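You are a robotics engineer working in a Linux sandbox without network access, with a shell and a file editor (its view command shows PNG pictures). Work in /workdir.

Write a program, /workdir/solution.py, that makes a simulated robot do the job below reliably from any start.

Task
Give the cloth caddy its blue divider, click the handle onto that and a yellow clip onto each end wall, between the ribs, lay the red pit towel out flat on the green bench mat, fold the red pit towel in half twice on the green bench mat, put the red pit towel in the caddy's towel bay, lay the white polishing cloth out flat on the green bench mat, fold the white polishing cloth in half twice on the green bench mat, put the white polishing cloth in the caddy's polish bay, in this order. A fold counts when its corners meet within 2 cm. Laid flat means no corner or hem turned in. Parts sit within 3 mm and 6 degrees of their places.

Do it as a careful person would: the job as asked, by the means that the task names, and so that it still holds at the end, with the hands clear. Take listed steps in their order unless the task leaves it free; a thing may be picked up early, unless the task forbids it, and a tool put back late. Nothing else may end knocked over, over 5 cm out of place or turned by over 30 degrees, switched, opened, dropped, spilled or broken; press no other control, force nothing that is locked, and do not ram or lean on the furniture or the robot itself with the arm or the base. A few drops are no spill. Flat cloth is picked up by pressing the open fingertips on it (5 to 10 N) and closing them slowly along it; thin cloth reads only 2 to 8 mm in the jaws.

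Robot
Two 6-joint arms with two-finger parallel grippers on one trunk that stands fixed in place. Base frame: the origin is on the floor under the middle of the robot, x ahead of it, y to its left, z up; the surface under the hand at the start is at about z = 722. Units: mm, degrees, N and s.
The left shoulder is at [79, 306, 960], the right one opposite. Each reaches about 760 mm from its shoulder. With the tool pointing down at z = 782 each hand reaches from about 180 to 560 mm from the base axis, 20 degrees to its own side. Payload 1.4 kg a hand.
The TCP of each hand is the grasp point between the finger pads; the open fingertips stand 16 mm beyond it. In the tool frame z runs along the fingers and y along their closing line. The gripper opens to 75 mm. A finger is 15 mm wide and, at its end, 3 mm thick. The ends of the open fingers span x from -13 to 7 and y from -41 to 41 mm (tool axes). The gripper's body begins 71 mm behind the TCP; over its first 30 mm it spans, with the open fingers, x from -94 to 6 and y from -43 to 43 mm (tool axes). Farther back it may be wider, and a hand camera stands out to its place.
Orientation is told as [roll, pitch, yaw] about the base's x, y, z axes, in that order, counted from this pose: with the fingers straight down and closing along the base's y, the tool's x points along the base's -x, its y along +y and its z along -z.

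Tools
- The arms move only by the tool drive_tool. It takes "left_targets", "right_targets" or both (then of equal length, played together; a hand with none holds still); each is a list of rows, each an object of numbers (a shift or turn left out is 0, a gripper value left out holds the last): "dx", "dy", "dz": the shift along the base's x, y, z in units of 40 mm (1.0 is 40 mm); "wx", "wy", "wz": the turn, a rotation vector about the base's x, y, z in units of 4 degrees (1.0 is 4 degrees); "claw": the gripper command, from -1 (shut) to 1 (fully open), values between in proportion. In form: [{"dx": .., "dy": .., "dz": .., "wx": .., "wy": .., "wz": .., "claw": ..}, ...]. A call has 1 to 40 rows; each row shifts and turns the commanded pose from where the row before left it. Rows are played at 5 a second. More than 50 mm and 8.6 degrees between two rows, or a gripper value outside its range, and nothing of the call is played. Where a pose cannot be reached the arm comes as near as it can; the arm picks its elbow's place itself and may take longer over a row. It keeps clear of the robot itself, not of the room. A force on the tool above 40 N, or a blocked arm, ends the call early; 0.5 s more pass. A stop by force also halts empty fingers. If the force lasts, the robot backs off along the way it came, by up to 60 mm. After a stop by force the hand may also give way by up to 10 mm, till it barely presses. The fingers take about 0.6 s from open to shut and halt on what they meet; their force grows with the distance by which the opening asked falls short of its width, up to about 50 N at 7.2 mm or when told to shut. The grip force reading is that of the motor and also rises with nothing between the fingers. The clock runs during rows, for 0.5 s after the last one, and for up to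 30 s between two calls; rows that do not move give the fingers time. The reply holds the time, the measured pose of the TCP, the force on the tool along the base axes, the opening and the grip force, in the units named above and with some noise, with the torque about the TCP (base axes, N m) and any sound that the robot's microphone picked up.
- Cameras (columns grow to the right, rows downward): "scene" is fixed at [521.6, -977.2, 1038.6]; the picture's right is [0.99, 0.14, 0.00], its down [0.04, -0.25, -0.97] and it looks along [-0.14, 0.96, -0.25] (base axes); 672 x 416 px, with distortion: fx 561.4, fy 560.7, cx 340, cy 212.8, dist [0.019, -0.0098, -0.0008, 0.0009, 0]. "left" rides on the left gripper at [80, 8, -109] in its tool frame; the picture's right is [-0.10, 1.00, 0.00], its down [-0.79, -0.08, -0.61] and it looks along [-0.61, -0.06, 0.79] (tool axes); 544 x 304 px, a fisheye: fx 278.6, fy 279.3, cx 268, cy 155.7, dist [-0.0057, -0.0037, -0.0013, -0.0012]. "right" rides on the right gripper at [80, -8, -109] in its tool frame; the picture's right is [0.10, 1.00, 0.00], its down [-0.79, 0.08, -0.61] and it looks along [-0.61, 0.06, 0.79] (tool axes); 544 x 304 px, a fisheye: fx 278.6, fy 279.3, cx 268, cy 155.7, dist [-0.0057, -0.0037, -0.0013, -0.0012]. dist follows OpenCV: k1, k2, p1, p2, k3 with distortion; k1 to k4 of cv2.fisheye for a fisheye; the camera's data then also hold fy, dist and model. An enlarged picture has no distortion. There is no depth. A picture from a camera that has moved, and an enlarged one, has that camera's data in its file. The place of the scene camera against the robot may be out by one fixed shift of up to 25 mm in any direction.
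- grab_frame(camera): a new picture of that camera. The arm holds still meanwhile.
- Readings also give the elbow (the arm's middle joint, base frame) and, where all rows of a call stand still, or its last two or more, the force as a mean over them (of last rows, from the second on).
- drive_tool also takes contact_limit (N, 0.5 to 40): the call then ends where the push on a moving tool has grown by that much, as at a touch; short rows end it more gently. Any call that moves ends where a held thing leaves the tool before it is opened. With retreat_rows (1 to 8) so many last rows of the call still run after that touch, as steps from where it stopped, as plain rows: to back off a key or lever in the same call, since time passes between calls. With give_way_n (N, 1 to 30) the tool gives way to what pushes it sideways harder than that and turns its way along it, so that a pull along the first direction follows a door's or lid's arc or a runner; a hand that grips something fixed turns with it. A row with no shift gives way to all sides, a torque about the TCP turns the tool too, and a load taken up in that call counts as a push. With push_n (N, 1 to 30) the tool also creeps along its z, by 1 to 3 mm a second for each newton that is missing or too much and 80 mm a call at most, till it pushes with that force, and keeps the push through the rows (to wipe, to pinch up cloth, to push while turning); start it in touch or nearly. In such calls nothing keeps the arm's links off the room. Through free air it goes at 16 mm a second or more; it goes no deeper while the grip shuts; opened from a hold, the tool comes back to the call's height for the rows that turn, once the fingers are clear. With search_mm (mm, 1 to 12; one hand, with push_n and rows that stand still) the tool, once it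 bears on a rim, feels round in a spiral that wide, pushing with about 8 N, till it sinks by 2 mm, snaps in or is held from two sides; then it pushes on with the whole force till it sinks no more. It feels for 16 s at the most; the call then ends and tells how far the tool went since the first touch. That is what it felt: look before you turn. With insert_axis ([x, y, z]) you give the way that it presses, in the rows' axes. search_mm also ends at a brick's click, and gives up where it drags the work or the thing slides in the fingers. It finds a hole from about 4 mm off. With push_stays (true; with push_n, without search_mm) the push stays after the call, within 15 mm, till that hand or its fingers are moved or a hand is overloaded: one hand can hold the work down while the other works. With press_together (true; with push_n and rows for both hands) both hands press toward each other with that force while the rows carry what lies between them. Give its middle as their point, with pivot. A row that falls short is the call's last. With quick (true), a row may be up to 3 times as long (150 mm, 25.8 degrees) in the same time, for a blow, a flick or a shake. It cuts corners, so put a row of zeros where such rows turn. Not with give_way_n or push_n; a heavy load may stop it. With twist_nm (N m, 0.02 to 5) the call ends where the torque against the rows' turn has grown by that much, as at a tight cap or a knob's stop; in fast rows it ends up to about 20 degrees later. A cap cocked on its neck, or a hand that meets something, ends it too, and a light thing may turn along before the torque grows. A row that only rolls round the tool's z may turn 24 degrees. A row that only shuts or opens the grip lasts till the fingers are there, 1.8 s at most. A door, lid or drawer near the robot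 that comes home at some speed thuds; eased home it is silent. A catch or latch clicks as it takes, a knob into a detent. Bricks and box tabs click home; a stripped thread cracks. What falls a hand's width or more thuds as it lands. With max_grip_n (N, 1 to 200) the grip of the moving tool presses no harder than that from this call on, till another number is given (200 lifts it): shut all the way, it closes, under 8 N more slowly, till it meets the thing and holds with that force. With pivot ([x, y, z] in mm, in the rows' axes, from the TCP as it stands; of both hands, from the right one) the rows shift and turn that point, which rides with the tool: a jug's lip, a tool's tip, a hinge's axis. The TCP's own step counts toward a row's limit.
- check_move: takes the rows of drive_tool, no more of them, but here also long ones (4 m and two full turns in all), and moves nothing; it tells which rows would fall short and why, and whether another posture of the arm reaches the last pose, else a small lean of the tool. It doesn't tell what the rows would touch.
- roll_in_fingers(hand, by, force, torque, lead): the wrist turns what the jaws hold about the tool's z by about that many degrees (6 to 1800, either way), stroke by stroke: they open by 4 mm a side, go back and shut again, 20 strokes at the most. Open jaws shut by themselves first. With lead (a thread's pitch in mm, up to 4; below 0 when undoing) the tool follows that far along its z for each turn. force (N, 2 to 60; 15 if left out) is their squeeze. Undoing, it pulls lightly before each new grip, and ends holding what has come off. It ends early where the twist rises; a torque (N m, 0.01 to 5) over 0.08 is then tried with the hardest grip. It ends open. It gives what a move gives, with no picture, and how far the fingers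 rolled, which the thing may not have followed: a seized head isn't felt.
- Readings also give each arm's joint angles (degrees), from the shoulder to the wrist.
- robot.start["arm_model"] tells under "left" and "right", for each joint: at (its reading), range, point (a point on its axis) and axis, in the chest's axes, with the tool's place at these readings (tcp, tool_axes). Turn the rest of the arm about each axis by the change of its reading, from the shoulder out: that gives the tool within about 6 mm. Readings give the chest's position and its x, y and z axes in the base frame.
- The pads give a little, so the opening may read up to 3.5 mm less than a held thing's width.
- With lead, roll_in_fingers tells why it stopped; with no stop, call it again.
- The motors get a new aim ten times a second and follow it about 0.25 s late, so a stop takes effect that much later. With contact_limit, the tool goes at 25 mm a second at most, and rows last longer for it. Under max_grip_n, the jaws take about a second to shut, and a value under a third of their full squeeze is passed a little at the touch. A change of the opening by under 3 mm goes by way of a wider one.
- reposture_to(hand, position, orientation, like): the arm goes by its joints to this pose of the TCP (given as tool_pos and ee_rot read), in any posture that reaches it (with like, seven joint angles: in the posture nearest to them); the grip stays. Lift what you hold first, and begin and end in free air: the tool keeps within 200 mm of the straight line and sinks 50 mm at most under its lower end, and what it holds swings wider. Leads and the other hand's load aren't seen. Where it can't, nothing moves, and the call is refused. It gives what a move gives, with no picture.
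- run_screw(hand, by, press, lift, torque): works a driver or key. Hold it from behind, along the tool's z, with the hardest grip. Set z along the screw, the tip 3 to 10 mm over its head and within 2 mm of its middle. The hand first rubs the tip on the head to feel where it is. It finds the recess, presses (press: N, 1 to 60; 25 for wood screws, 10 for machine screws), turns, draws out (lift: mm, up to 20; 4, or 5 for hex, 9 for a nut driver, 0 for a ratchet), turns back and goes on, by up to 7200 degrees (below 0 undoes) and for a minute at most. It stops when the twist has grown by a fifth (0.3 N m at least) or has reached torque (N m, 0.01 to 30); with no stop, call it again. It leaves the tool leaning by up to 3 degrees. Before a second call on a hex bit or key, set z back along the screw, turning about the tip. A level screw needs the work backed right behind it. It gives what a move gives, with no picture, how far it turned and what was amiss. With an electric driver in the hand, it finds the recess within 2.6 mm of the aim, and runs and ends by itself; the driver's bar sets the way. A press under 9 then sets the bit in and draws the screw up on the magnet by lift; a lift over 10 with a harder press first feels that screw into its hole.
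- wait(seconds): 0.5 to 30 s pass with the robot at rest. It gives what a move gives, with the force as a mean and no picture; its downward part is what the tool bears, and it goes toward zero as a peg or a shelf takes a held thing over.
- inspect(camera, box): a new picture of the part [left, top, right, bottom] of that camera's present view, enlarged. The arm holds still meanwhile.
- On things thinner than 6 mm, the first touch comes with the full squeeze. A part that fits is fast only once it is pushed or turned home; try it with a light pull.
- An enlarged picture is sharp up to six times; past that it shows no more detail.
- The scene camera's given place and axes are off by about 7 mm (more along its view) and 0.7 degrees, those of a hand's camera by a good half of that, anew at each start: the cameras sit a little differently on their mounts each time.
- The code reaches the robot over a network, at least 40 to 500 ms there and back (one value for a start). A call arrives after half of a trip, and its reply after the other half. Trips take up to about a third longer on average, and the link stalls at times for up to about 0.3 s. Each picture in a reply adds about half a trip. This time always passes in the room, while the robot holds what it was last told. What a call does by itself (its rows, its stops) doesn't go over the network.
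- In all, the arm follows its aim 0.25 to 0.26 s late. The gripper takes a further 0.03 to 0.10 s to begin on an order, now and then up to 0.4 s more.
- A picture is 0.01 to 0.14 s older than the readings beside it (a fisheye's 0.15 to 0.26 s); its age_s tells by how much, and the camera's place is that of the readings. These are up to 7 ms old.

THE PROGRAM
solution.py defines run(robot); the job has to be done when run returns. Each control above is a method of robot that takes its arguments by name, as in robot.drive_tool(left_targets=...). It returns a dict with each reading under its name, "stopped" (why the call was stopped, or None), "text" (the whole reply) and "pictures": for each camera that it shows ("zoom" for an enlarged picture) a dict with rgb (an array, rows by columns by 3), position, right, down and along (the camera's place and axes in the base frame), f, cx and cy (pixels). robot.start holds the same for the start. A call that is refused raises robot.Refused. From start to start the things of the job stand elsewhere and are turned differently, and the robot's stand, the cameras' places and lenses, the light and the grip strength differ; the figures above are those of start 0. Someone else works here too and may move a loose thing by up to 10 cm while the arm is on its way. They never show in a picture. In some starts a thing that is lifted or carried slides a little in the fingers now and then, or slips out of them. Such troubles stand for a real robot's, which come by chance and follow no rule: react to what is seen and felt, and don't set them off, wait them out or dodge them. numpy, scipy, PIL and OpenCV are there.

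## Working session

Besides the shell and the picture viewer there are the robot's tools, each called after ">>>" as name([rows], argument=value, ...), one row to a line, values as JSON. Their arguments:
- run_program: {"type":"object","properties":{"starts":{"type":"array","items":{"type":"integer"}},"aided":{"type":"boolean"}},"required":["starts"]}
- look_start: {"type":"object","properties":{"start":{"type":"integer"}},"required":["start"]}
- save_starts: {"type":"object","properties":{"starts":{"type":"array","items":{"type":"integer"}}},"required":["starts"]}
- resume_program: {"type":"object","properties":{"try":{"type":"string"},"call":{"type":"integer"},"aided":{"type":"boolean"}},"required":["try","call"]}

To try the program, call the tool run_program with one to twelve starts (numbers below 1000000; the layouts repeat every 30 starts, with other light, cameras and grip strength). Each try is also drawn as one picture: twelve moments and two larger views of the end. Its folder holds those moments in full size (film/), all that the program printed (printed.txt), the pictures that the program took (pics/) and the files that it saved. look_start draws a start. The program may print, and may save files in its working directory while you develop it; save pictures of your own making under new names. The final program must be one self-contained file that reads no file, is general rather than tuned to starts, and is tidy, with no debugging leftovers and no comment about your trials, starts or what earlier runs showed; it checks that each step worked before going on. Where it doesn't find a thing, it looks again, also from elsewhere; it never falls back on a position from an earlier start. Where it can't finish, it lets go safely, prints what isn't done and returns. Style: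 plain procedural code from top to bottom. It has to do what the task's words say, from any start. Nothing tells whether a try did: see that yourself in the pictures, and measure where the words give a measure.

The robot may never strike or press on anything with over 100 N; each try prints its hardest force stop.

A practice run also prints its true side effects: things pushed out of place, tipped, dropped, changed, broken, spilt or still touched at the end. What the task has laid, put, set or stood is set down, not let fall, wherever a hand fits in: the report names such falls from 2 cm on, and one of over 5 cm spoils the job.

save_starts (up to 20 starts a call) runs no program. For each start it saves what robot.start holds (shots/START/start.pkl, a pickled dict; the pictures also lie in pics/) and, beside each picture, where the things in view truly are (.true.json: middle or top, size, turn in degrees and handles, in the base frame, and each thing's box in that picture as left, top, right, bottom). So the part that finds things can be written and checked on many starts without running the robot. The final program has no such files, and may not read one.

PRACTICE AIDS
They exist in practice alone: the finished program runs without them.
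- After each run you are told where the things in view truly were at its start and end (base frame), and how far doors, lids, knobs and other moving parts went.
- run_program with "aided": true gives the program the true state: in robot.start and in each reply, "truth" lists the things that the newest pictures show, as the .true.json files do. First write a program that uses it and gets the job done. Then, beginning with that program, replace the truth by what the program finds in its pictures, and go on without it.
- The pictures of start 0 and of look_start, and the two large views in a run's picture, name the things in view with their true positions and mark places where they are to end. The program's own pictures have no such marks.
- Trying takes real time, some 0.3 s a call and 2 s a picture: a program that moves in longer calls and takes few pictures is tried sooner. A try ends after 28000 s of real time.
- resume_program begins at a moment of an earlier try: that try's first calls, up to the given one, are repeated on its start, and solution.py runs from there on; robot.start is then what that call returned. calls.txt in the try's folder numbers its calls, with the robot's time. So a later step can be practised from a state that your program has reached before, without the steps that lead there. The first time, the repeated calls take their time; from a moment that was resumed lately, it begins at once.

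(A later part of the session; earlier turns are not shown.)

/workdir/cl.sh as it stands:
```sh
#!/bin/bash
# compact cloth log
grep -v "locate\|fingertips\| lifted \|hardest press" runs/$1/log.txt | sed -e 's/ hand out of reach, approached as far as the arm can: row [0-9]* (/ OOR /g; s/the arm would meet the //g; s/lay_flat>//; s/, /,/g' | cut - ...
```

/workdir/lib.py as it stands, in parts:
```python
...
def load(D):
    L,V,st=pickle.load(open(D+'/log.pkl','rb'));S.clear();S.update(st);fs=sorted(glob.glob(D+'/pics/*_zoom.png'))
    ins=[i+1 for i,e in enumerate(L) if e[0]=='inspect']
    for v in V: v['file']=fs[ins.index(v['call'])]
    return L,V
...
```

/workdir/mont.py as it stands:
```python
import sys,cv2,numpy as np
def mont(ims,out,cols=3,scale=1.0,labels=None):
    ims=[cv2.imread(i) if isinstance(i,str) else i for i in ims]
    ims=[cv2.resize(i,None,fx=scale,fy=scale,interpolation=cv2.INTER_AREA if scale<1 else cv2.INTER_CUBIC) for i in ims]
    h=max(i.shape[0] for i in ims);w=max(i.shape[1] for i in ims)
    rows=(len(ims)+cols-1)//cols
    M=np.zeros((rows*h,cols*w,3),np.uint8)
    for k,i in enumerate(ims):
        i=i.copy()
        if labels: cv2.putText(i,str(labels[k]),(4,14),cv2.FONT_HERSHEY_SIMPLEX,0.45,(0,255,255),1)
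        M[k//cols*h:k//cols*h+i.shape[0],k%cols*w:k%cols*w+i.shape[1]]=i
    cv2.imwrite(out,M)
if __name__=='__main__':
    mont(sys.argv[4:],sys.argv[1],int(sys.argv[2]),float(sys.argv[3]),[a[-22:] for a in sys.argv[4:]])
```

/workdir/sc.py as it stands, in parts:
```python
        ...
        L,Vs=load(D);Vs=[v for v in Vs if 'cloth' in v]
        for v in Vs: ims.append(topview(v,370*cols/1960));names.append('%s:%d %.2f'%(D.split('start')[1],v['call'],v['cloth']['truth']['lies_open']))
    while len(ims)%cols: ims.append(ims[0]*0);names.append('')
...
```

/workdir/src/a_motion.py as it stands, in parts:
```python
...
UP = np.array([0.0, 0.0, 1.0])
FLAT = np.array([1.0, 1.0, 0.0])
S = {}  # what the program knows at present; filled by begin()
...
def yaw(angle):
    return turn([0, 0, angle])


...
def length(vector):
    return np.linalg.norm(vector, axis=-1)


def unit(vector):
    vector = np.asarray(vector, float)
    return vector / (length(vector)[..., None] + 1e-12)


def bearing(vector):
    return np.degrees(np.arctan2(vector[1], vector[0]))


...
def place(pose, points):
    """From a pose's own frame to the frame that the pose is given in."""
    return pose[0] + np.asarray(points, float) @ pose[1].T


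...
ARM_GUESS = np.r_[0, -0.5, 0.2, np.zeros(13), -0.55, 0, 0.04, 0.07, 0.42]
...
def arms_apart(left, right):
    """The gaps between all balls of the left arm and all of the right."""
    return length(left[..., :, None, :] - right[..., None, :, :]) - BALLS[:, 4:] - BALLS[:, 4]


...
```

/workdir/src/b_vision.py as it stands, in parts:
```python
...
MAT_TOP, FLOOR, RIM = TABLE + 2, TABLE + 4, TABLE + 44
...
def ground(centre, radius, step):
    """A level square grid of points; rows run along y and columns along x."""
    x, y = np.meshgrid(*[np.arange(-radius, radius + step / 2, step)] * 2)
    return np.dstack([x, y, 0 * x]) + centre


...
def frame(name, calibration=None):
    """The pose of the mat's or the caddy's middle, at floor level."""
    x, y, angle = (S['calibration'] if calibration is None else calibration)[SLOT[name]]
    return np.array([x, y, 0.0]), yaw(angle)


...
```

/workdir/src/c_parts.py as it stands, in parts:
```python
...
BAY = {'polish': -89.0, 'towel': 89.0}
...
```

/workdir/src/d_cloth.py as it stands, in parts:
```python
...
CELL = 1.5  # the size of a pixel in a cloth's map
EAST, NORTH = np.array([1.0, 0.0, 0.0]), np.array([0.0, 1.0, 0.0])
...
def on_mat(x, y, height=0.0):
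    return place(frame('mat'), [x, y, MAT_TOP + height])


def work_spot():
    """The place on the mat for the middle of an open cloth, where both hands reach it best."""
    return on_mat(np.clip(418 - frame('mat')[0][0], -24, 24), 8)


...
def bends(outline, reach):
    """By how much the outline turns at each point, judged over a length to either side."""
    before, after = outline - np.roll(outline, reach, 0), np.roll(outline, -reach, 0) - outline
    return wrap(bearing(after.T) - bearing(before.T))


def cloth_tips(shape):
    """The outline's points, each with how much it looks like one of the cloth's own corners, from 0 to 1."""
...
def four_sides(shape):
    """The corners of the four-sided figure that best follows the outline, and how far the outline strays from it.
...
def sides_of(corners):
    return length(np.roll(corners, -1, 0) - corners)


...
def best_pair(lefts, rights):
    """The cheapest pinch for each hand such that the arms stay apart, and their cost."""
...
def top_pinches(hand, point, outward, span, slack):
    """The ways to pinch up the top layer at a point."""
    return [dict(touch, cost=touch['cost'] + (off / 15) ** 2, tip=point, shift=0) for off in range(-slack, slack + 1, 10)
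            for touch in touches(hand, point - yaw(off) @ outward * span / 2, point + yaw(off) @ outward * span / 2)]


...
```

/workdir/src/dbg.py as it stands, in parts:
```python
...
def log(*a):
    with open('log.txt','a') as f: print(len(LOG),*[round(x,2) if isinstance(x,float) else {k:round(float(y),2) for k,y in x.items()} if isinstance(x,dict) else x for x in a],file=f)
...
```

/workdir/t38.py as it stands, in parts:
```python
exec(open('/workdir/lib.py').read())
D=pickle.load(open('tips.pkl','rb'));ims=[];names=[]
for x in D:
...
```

View /workdir/v/a.png

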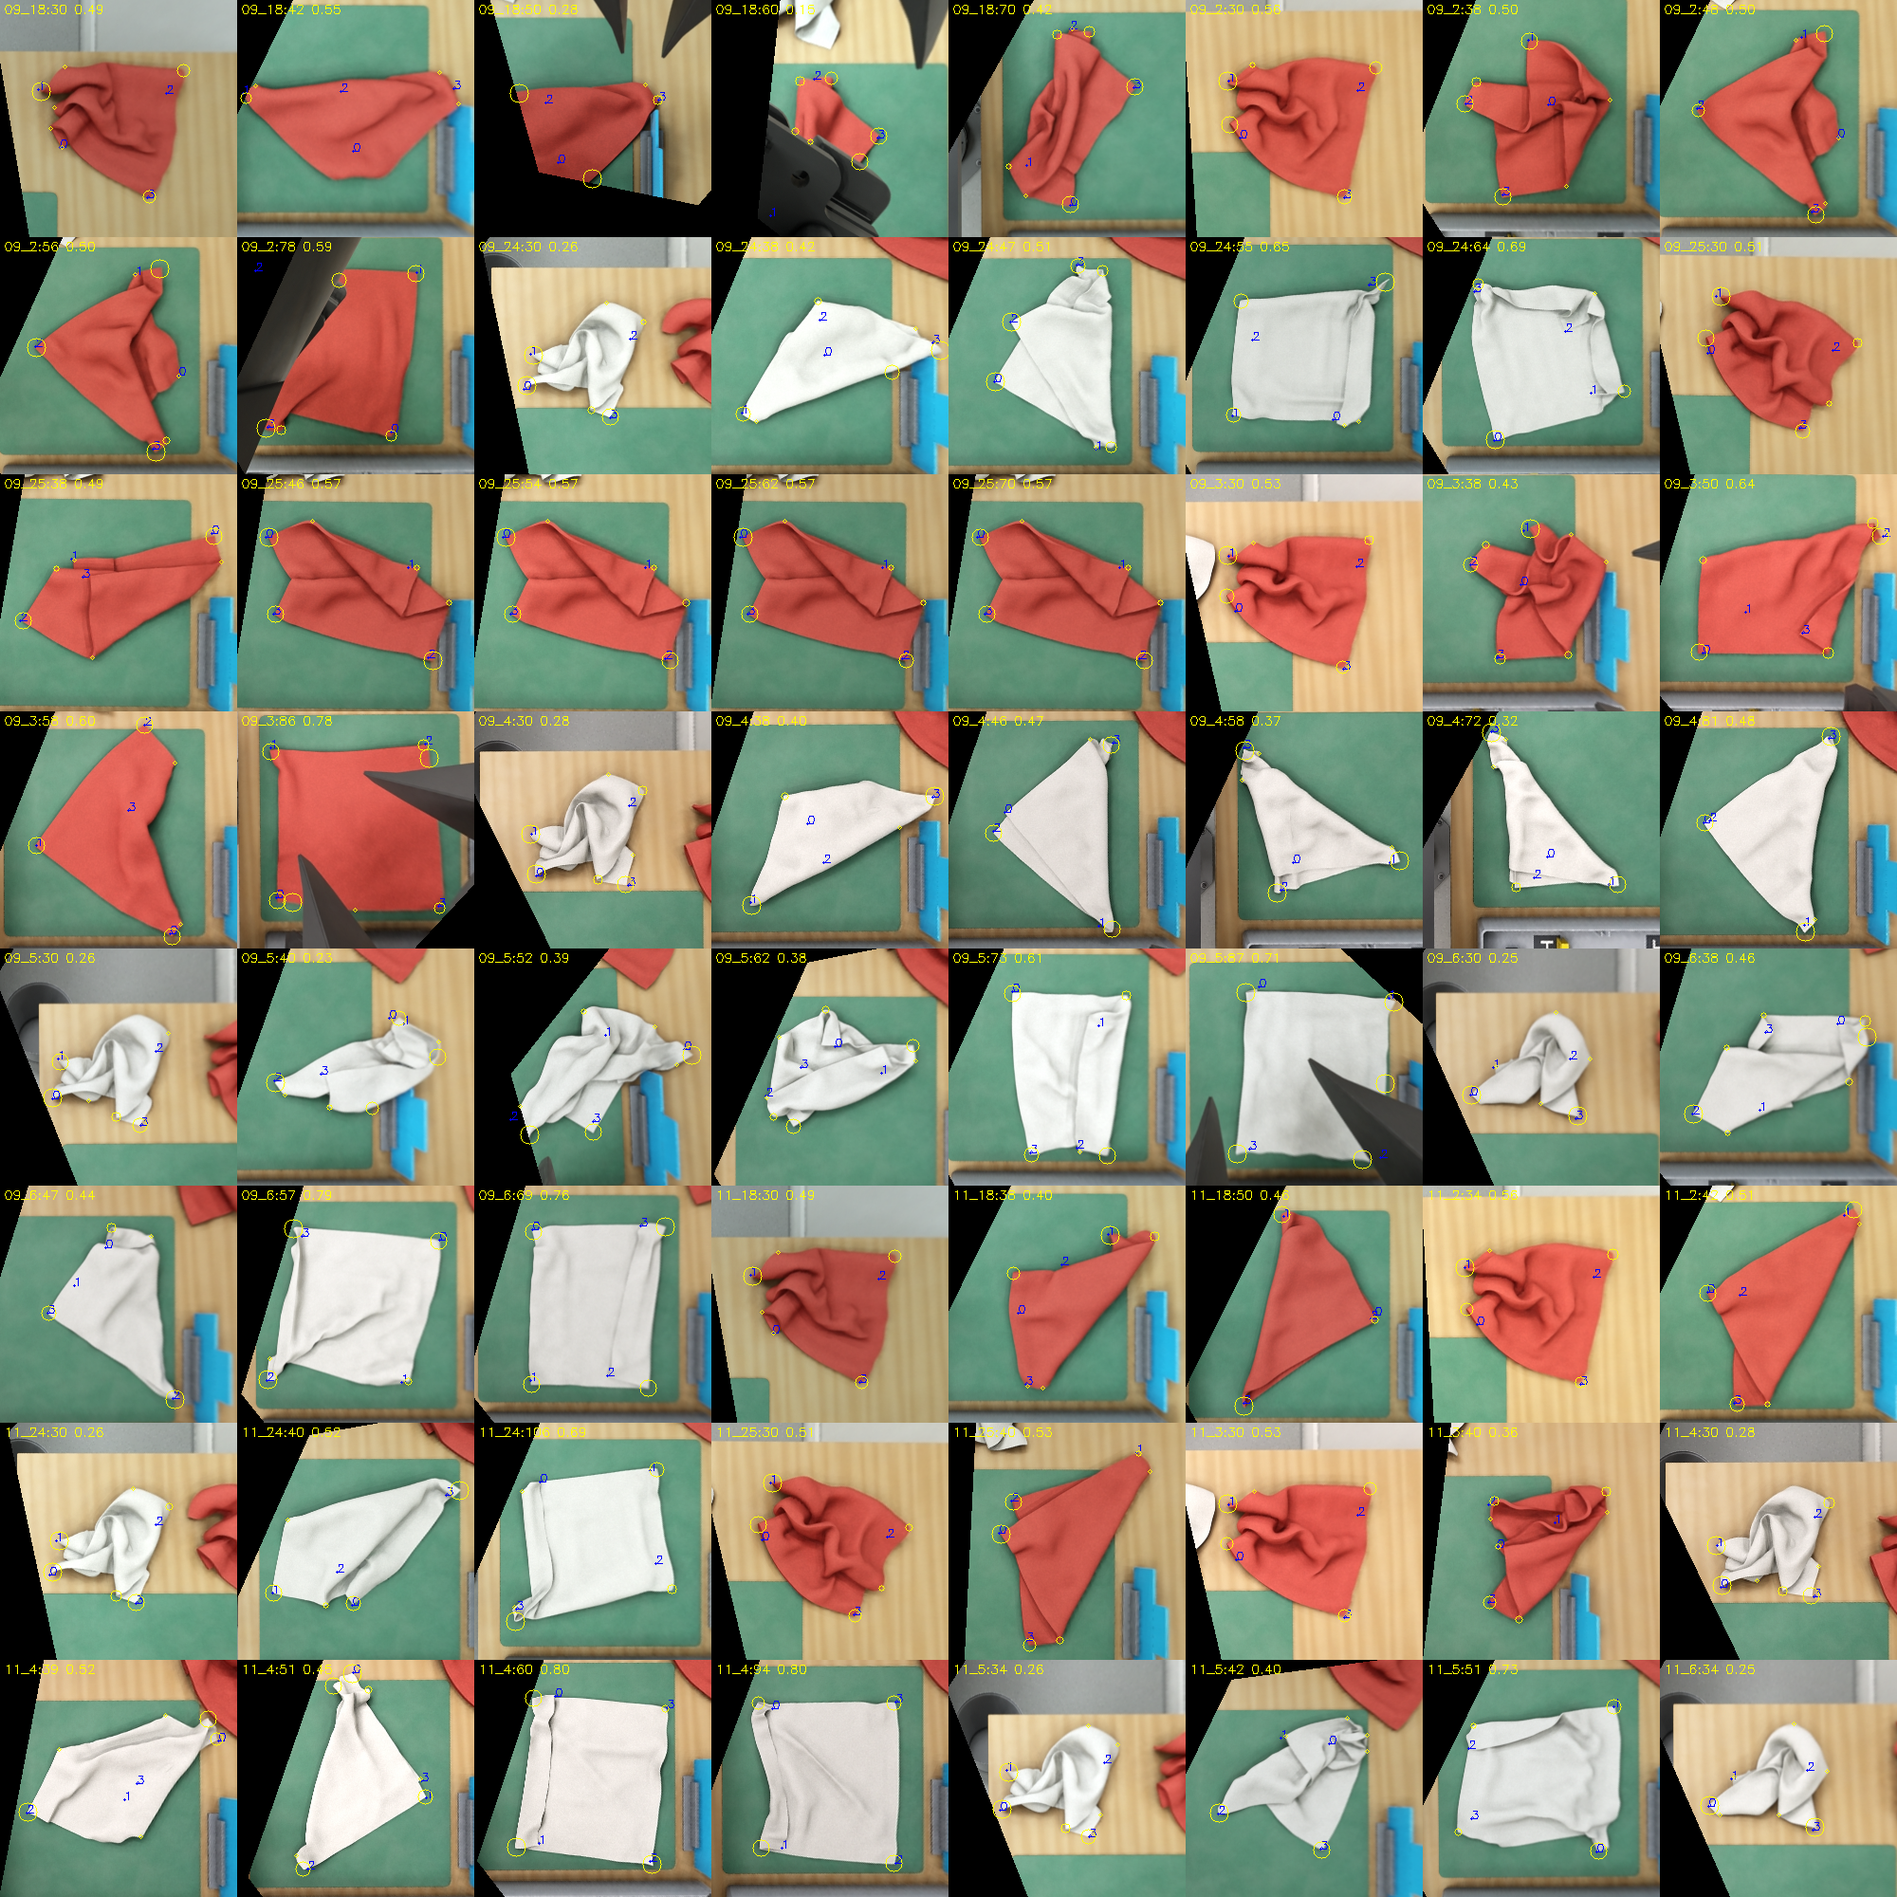

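```bash
cd /workdir && cat > t39.py <<'E'
exec(open('/workdir/lib.py').read())
D=pickle.load(open('tips.pkl','rb'));ims=[];names=[];last=0
for x in D:
    if x['open']<0.8 or abs(x['open']-last)<.004: continue
    last=x['open'];c=((x['middle']-x['g0'])[:2]/CELL).astype(int);r=100;q,s=four_sides(x)
    im=cv2.copyMakeBorder(x['im'],r,r,r,r,0)[c[1]:c[1]+2*r,c[0]:c[0]+2*r,::-1].copy();im=cv2.resize(im,None,fx=1.4,fy=1.4);px=lambda p:(1.4*((p-x['g0'])[:2]/CELL-c+r)).round().astype(int).tolist()
    for i,p in enumerate(x['own']): cv2.circle(im,px(p),2,(255,0,0),-1)
    bl=length((x['outline']-q[:,None])*FLAT).min(1)
    for k,t in enumerate(['%.2f/%.2f s%.0f'%(x['open'],x['truth']['lies_open'],s),str(sides_of(q).round().astype(int)),str(bl.round().astype(int)),'top %d'%(x['truth']['top_z']-724)]): cv2.putText(im,t,(55,110+20*k),0,.5,(0,0,0))
    ims.append(im);names.append('%s:%d'%(x['d'][6:].replace('start',''),x['call']))
print(len(ims))
while len(ims)%7: ims.append(ims[0]*0);names.append('')
mont(ims[:49],'/workdir/v/a.png',7,1,names)
E
python3 t39.py
```

```text
36
```

View /workdir/v/a.png

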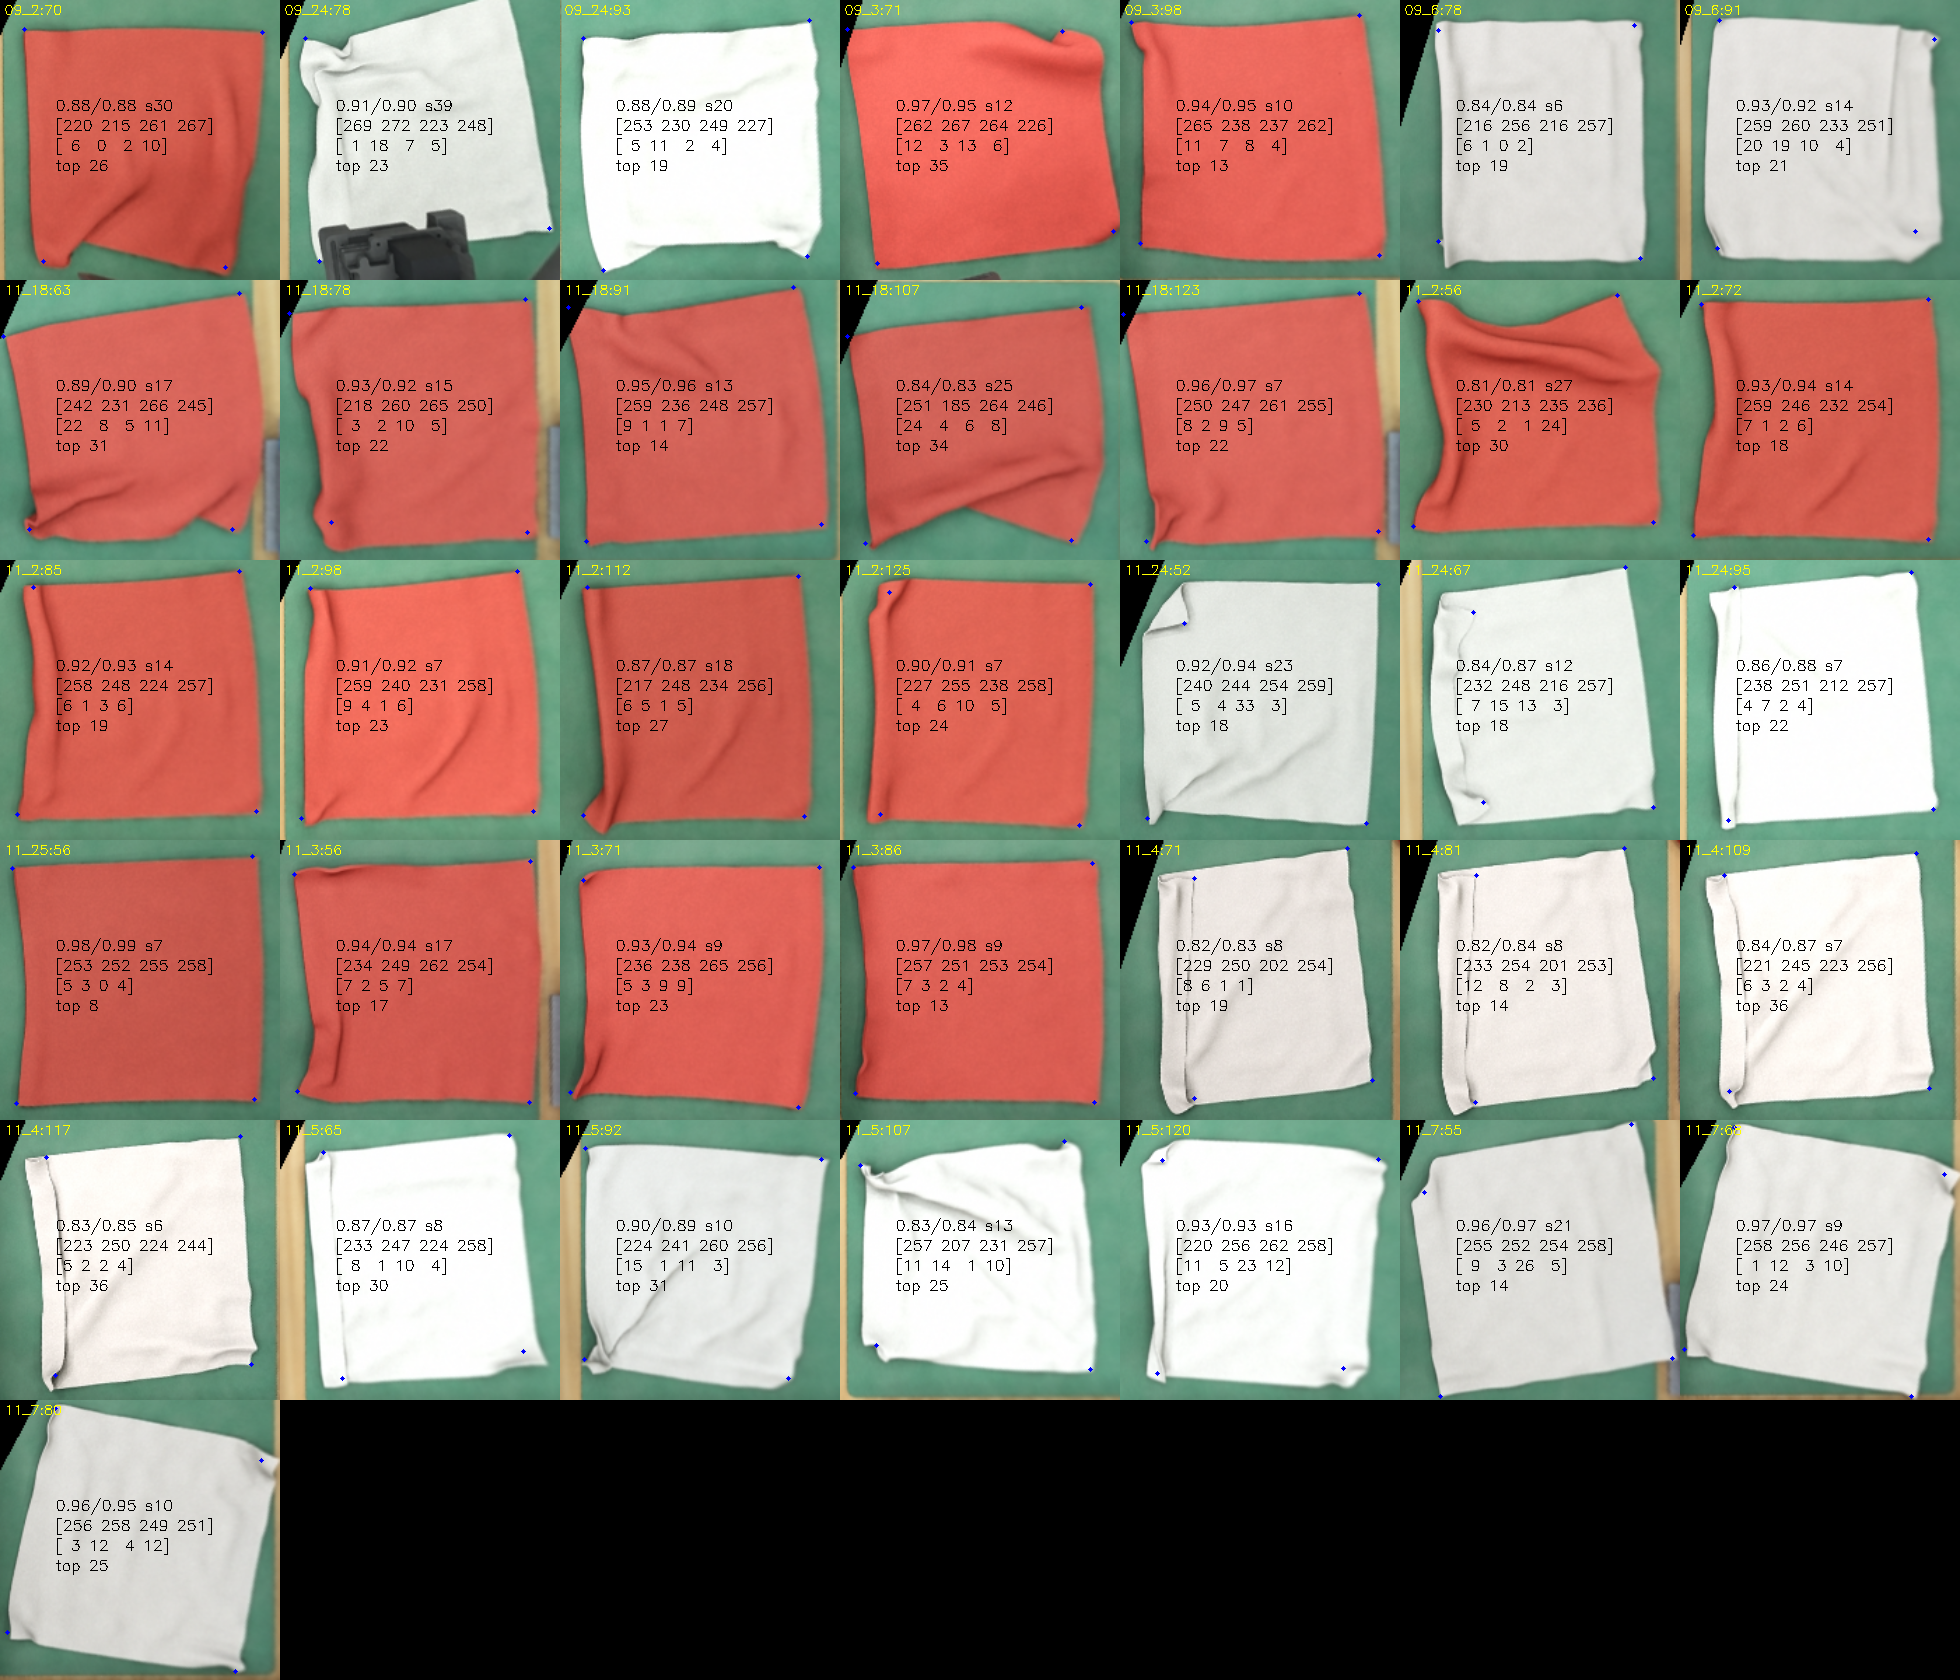

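```bash
cd /workdir && cat > t40.py <<'E'
exec(open('/workdir/lib.py').read())
from scipy.optimize import minimize
D=pickle.load(open('tips.pkl','rb'));X=[];Y=[];last=0
def creases(im,depth):
    g=np.log(im.astype(np.float32).sum(2)+10);g=cv2.GaussianBlur(g,(0,0),.7)
    return (cv2.morphologyEx(g,cv2.MORPH_CLOSE,np.ones((7,7)))-g)*(depth>5)
for x in D:
    if 'lay_flat' not in x['who'] or abs(x['open']-last)<.004: continue
    last=x['open'];o=x['outline'];x['depth']=x['depth'].astype(np.float32);cr=creases(x['im'],x['depth']);n=len(cr);g=ground(x['g0']+[330,330,0],330,CELL)
    B={r:bends(o,r) for r in(5,8,14,26,50)}
    for t in cloth_tips(x):
        i=t['index'];d=length((x['own']-t['point'])*FLAT).min()
        m=(length((g-t['point'])*FLAT)<50)&(x['depth']>5)
        leg=[]
        for s in(-1,1):
            P=o[(i+s*np.arange(3,55))%len(o)];leg.append(np.abs(np.cross(unit(P[-1]-P[0]),P-P[0])[:,2]).max())
        X.append([B[r][i] for r in B]+[np.sqrt((cr[m]**2).mean()) if m.any() else .2,min(leg),max(leg),length(t['point']-x['middle'])/(259*np.sqrt(x['open'])),x['col']=='red']);Y.append(d)
X=np.array(X,float);Y=np.array(Y);print(len(Y),(Y<12).mean(),(Y<24).mean())
nm='b5 b8 b14 b26 b50 rough legmin legmax out red'.split()
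for j in range(9):
    q=np.percentile(X[:,j],np.linspace(0,100,9));print(nm[j],' '.join('%.3g:%.2f'%((a+b)/2,(Y[(X[:,j]>=a)&(X[:,j]<=b)]<15).mean()) for a,b in zip(q,q[1:])))
def fit(F,name):
    F=np.c_[np.ones(len(Y)),F];y=np.clip((24-Y)/14,0,1);sd=np.r_[.1,F.std(0)[1:]]
    f=lambda w:np.sum(np.logaddexp(0,F@(w/sd))-y*(F@(w/sd)))+.5*w[1:]@w[1:]
    w=minimize(f,np.zeros(F.shape[1])).x;p=1/(1+np.exp(-F@(w/sd)));print(name,round(f(w)/len(Y),3),((p>.5)==(y>.5)).mean().round(3),(w/sd).round(3).tolist(),'p>.8',(p>.8).mean().round(2),y[p>.8].mean().round(2))
lr=np.log(X[:,5]+.01)
fit(np.c_[np.minimum(X[:,1],85)],'b8');fit(np.c_[np.minimum(X[:,1],85),np.abs(X[:,3]-90)],'b8 b26');fit(np.c_[np.minimum(X[:,1],85),np.abs(X[:,3]-90),lr],'+rough')
fit(np.c_[np.minimum(X[:,1],85),np.minimum(X[:,3],88),lr,X[:,8]],'+out');fit(np.c_[np.minimum(X[:,1],85),np.minimum(X[:,3],88),np.abs(X[:,3]-90),lr,X[:,8],np.log(X[:,7]+1),X[:,9],np.minimum(X[:,0],80)],'all')
L,Vs=load('runs/011_start3');v=[v for v in Vs if v['call']==84][0];print(v['f'],v['centre'],v['camera'][0],frame('mat')[0])
E
python3 t40.py; ./cl.sh 011_start7 200 | sed -n 14,42p; grep lifted runs/011_start18/log.txt | head -3
```

```text
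495 0.5151515151515151 0.591919191919192
b5 21.1:0.13 33.3:0.27 41.9:0.31 49.2:0.63 54.7:0.69 61.9:0.65 70.6:0.79 102:0.79
b8 28.7:0.11 43.5:0.23 52.1:0.31 58.9:0.63 64.6:0.69 71:0.76 79.4:0.77 108:0.76
b14 33.4:0.15 49.4:0.15 59.1:0.35 66.4:0.68 72.1:0.58 78.3:0.81 87.9:0.77 122:0.77
b26 32.1:0.26 52.1:0.11 64.5:0.19 73.4:0.65 79.1:0.74 84.2:0.81 92:0.71 127:0.79
b50 9.87:0.21 56.6:0.15 71.4:0.39 80.5:0.66 85.2:0.84 89.1:0.69 98.4:0.65 135:0.68
rough 0.00388:0.79 0.00779:0.76 0.0126:0.60 0.024:0.40 0.0418:0.45 0.0643:0.35 0.0959:0.58 0.188:0.31
legmin 0.38:0.60 0.915:0.63 1.24:0.56 1.63:0.61 2.24:0.50 3.31:0.47 4.9:0.44 10.3:0.45
legmax 0.828:0.71 2.1:0.73 3.05:0.53 4.52:0.44 6.83:0.40 9.46:0.60 12.3:0.58 17.6:0.26
out 0.468:0.27 0.631:0.23 0.673:0.61 0.694:0.76 0.71:0.71 0.742:0.68 0.818:0.44 1.03:0.56
b8 0.56 0.754 [-3.98, 0.069] p>.8 0.18 0.78
b8 b26 0.542 0.77 [-2.584, 0.056, -0.029] p>.8 0.21 0.79
+rough 0.516 0.774 [-5.324, 0.063, -0.02, -0.675] p>.8 0.23 0.82
+out 0.515 0.782 [-6.812, 0.056, 0.024, -0.704, -0.448] p>.8 0.22 0.82
all 0.504 0.774 [-7.161, 0.05, 0.015, -0.01, -0.793, -0.439, 0.19, 0.705, 0.013] p>.8 0.23 0.84
304.6 [262.7 442.9] [ 243.0 -248.2 1149.7] [ 384.5 -226.7    0.0]
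45 stretch 204 198.09 2.2 2.3
46 stretch 232 204.73 2.2 2.3
46 spread 202.73 33.64 body 1.0
47 hanging open 0.12 top 1022.0 own [[49,-145,83],[43,-93,267],[61,108,272],[68,103,58]] d [52,201,8,248,253,197]
48 placed [([-68,105,15],2.1),([-70,-89,14],2.3)] own [[131,-156,8],[-78,-86,1],[-67,115,1],[175,95,6]]
55 SHAPE 1.03 True stray 20.73 [255.2 252.6 253.7 257.5]
55   true open 0.97 top 738.0 own [[131,-156,8],[-90,-83,1],[-73,136,1],[175,95,6]] d [232,219,251,254,356,319]
55 --- op 2 130.4 diag 35 6 iron 15 12
55 tips [(2,1.0),(0,1.0),(3,0.8),(-1,0.1),(1,0.0)]
57 shut left open 2.1 tilt 52 dir 42 off [18.8 -3.4  6.6] Fz 3.4
57 shut right open 1.7 tilt 0 dir -61 off [10.9  2.1  5.1] Fz 7.5
59 stretch 229.6 210.98 2.1 1.6
59 spread 208.98 25.51 body -1.26
60 hanging open 0.14 top 1017.0 own [[69,-99,273],[74,-66,37],[49,171,80],[64,125,268]] d [33,238,48,224,270,191]
61 placed [([-76,105,13],2.1),([-78,-96,9],1.6)] own [[-64,-100,3],[150,-76,24],[119,164,6],[-66,119,10]]
68 SHAPE 1.04 True stray 8.47 [258.3 254.9 246.6 256.9]
68   true open 0.97 top 748.0 own [[-77,-123,14],[148,-73,24],[112,165,7],[-131,115,17]] d [230,240,248,244,344,336]
68 --- op 3 166.3 along 27 3 iron 15 12
68 tips [(1,0.9),(3,0.8),(2,0.8),(0,0.7)]
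70 shut left open 0.0 tilt 48 dir 113 off [ 9.5 -0.7  6.6] Fz 9.9
70 shut right open 0.0 tilt 12 dir -83 off [1.9 1.1 4.0] Fz 11.3
72 shut left open 2.4 tilt 48 dir 113 off [ 6.5 -1.0  4.2] Fz 12.9
72 shut right open 0.6 tilt 12 dir -83 off [-3.2  1.6  3.2] Fz 13.1
80 SHAPE 1.03 True stray 10.48 [256.5 258.2 248.6 250.8]
80   true open 0.95 top 749.0 own [[-77,-123,14],[144,-67,25],[116,159,4],[-128,117,17]] d [227,227,247,245,341,328]
80 --- op 4 196.2 across 35 3 iron 0 12
80 tips [(2,1.0),(3,0.9),(0,0.8),(1,0.6)]
82 shut left open 1.7 tilt 22 dir 121 off [ 4.2 -0.3  6.1] Fz 9.8
82 shut right open 3.0 tilt 22 dir 113 off [17.4 -0.7  5.2] Fz 7.5
33 lifted [4.0] [[164, -237, 1], [145, -334, 1], [328, -324, 2], [302, -158, 2]]
41 lifted [0.1, 6.8] [[-13, 24, 3], [159, -98, 7], [55, -52, 3], [-7, 141, 3]]
43 lifted [2.6] [[-13, 24, 3], [160, -98, 8], [55, -52, 3], [-10, 139, 13]]
```

```bash
cd /workdir && cp -r src src_011 && cat > t41.py <<'E'
exec(open('/workdir/lib.py').read())
L,Vs=load('runs/011_start3');S['calibration'][:42]=np.r_[ARM_GUESS,ARM_GUESS]
def tl(p): return (round(np.degrees(np.arccos(min(1,-p['pose'][1][2,2])))),round(bearing(-p['pose'][1][:,0])))
for cad in[(410,43),(460,-7),(460,93),(510,43)]:
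    S['calibration'][42:]=[cad[0]-25,cad[1]-268,0,*cad,0];S['holder']=((on_mat(190,75,6),np.eye(3)),np.array([44.,134,16]));print(cad)
    for b in(0,15,25,35,45,60,120,135,150):
        l=yaw(b)[:,0];c=work_spot()-15*NORTH;a=np.cross(l,UP)
        cost,p=best_pair(top_pinches('left',c+47*l,a,50,0),top_pinches('right',c-50*l,a,50,0))
        b1=b+90 if b<90 else b-90;l1=yaw(b1)[:,0];w=np.cross(UP,l1);c1=c+62*w
        cost1,p1=best_pair(top_pinches('left',c1+118*l1,w,24,0),top_pinches('right',c1-118*l1,w,24,0))
        print('  line',b,round(cost,1),p and ([tl(x) for x in p],round(arms_apart(p[0]['balls'],p[1]['balls']).min())),'| fold1 landing',round(cost1,1),p1 and [tl(x) for x in p1])
    for bay in BAY:
      for b in(0,90,180,270):
        w=yaw(b)[:,0];c=place(frame('caddy'),[BAY[bay],0,FLOOR+10])+35*w;r=[]
        for s in(1,-1):
            l=s*np.cross(UP,w);cost,p=best_pair(top_pinches('left',c+48*l,w,44,0),top_pinches('right',c-48*l,w,44,0));r.append((round(cost,1),p and [tl(x) for x in p]))
        print('  ',bay,b,min(r,key=lambda x:x[0]),end='')
      print()
E
python3 t41.py
```

```text
(410, 43)
  line 0 inf None | fold1 landing 0.4 [(12, -90), (0, -90)]
  line 15 inf None | fold1 landing 0.4 [(12, -75), (0, -75)]
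  line 25 inf None | fold1 landing 0.4 [(12, -65), (0, -65)]
  line 35 inf None | fold1 landing 0.5 [(12, -55), (0, -55)]
  line 45 inf None | fold1 landing 0.8 [(22, -45), (0, -45)]
  line 60 inf None | fold1 landing inf None
  line 120 3.3 ([(40, -60), (24, -60)], 42) | fold1 landing inf None
  line 135 3.0 ([(40, -45), (24, -45)], 42) | fold1 landing inf None
  line 150 3.1 ([(52, -30), (12, -30)], 34) | fold1 landing 0.8 [(22, -120), (0, 60)]
   polish 0 (np.float64(4.2), [(40, -90), (40, 90)])   polish 90 (np.float64(inf), None)   polish 180 (np.float64(4.3), [(40, -90), (40, 90)])   polish 270 (np.float64(inf), None)
   towel 0 (np.float64(4.1), [(40, -90), (40, 90)])   towel 90 (inf, None)   towel 180 (np.float64(4.1), [(40, -90), (40, 90)])   towel 270 (np.float64(inf), None)
(460, -7)
  line 0 inf None | fold1 landing 0.7 [(22, -90), (0, 90)]
  line 15 inf None | fold1 landing 0.7 [(22, -75), (0, -75)]
  line 25 inf None | fold1 landing 0.7 [(22, -65), (0, -65)]
  line 35 inf None | fold1 landing 1.0 [(30, -55), (0, -55)]
  line 45 inf None | fold1 landing 1.1 [(30, -45), (0, -45)]
  line 60 inf None | fold1 landing 5.8 [(44, -30), (12, -30)]
  line 120 3.3 ([(40, -60), (24, -60)], 42) | fold1 landing inf None
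  line 135 3.0 ([(40, -45), (24, -45)], 41) | fold1 landing inf None
  line 150 3.1 ([(52, -30), (12, -30)], 34) | fold1 landing inf None
   polish 0 (np.float64(4.2), [(40, -90), (40, 90)])   polish 90 (np.float64(inf), None)   polish 180 (np.float64(4.2), [(40, -90), (40, 90)])   polish 270 (np.float64(inf), None)
   towel 0 (inf, None)   towel 90 (inf, None)   towel 180 (np.float64(4.1), [(40, -90), (40, 90)])   towel 270 (inf, None)
(460, 93)
  line 0 inf None | fold1 landing 0.4 [(12, -90), (0, -90)]
  line 15 inf None | fold1 landing 0.4 [(12, -75), (0, -75)]
  line 25 inf None | fold1 landing 0.4 [(12, -65), (0, -65)]
  line 35 inf None | fold1 landing 0.4 [(12, -55), (0, -55)]
  line 45 inf None | fold1 landing 0.4 [(12, -45), (0, -45)]
  line 60 inf None | fold1 landing 1.6 [(12, -30), (0, -30)]
  line 120 3.3 ([(40, -60), (24, -60)], 42) | fold1 landing inf None
  line 135 3.0 ([(40, -45), (24, -45)], 42) | fold1 landing inf None
  line 150 3.1 ([(52, -30), (12, -30)], 34) | fold1 landing 0.7 [(22, -120), (0, 60)]
   polish 0 (np.float64(4.2), [(40, -90), (40, 90)])   polish 90 (np.float64(inf), None)   polish 180 (np.float64(4.2), [(40, -90), (40, 90)])   polish 270 (np.float64(inf), None)
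   towel 0 (inf, None)   towel 90 (inf, None)   towel 180 (np.float64(4.1), [(40, -90), (40, 90)])   towel 270 (inf, None)
(510, 43)
  line 0 inf None | fold1 landing 0.7 [(22, -90), (0, 90)]
  line 15 inf None | fold1 landing 0.7 [(22, -75), (0, 105)]
  line 25 inf None | fold1 landing 0.7 [(22, -65), (0, -65)]
  line 35 inf None | fold1 landing 0.7 [(22, -55), (0, -55)]
  line 45 inf None | fold1 landing 0.7 [(22, -45), (0, -45)]
  line 60 inf None | fold1 landing 1.5 [(30, -30), (12, -30)]
  line 120 3.3 ([(40, -60), (24, -60)], 42) | fold1 landing inf None
  line 135 3.2 ([(52, -45), (12, -45)], 34) | fold1 landing inf None
  line 150 inf None | fold1 landing inf None
   polish 0 (np.float64(4.1), [(40, -90), (40, 90)])   polish 90 (np.float64(inf), None)   polish 180 (np.float64(4.2), [(40, -90), (40, 90)])   polish 270 (np.float64(inf), None)
   towel 0 (inf, None)   towel 90 (inf, None)   towel 180 (np.float64(5.6), [(40, -90), (44, 90)])   towel 270 (inf, None)
```

```bash
cd /workdir && cat > t41.py <<'E'
exec(open('/workdir/lib.py').read())
L,Vs=load('runs/011_start3');S['calibration'][:42]=np.r_[ARM_GUESS,ARM_GUESS]
def tl(p): return (round(np.degrees(np.arcsin(-p['pose'][1][2,0]))),round(bearing(-p['pose'][1][:,0])))
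for cad in[(410,43),(460,-7),(510,43)]:
    S['calibration'][42:]=[cad[0]-25,cad[1]-268,0,*cad,0];S['holder']=((on_mat(190,75,6),np.eye(3)),np.array([44.,134,16]));print(cad)
    for b in(30,45,60,75,90,165,180):
        l=yaw(b)[:,0];c=work_spot()-15*NORTH;a=np.cross(l,UP)
        A,B=top_pinches('left',c+47*l,a,50,0),top_pinches('right',c-50*l,a,50,0)
        r=max([(round(arms_apart(x['balls'],y['balls']).min()),tl(x),tl(y),divmod(int(arms_apart(x['balls'],y['balls']).argmin()),21)) for x in A for y in B],default=None)
        print('  line',b,r,[tl(x) for x in A[:1]+A[-1:]],[tl(x) for x in B[:1]+B[-1:]])
E
python3 t41.py
```

```text
(410, 43)
  line 30 None [] [(0, 30), (-24, 30)]
  line 45 None [] [(0, 45), (-24, 45)]
  line 60 None [] [(0, -120), (-24, 60)]
  line 75 None [] [(0, -105), (-24, 75)]
  line 90 (39, (36, -90), (52, 90), (20, 20)) [(36, -90), (36, -90)] [(0, -90), (-24, 90)]
  line 165 (32, (52, -15), (-12, -15), (7, 1)) [(36, -15), (52, -15)] [(0, -15), (-12, -15)]
  line 180 None [] [(0, 0), (-12, 0)]
(460, -7)
  line 30 None [] [(0, 30), (-24, 30)]
  line 45 None [] [(-24, -135), (-24, 45)]
  line 60 None [] [(0, -120), (-24, 60)]
  line 75 None [] [(0, -105), (-24, 75)]
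  line 90 None [] [(0, -90), (-24, 90)]
  line 165 None [] [(0, -15), (-12, -15)]
  line 180 None [] [(0, 0), (-12, 0)]
(510, 43)
  line 30 None [] [(0, 30), (-24, 30)]
  line 45 None [] [(0, 45), (-24, 45)]
  line 60 None [] [(0, -120), (-24, 60)]
  line 75 None [] [(0, -105), (-24, 75)]
  line 90 (47, (44, -90), (-24, -90), (20, 20)) [(44, -90), (44, -90)] [(0, -90), (-24, 90)]
  line 165 (1, (52, -15), (0, -15), (13, 16)) [(44, -15), (52, -15)] [(0, -15), (52, -15)]
  line 180 None [] [(0, 0), (52, 0)]
```

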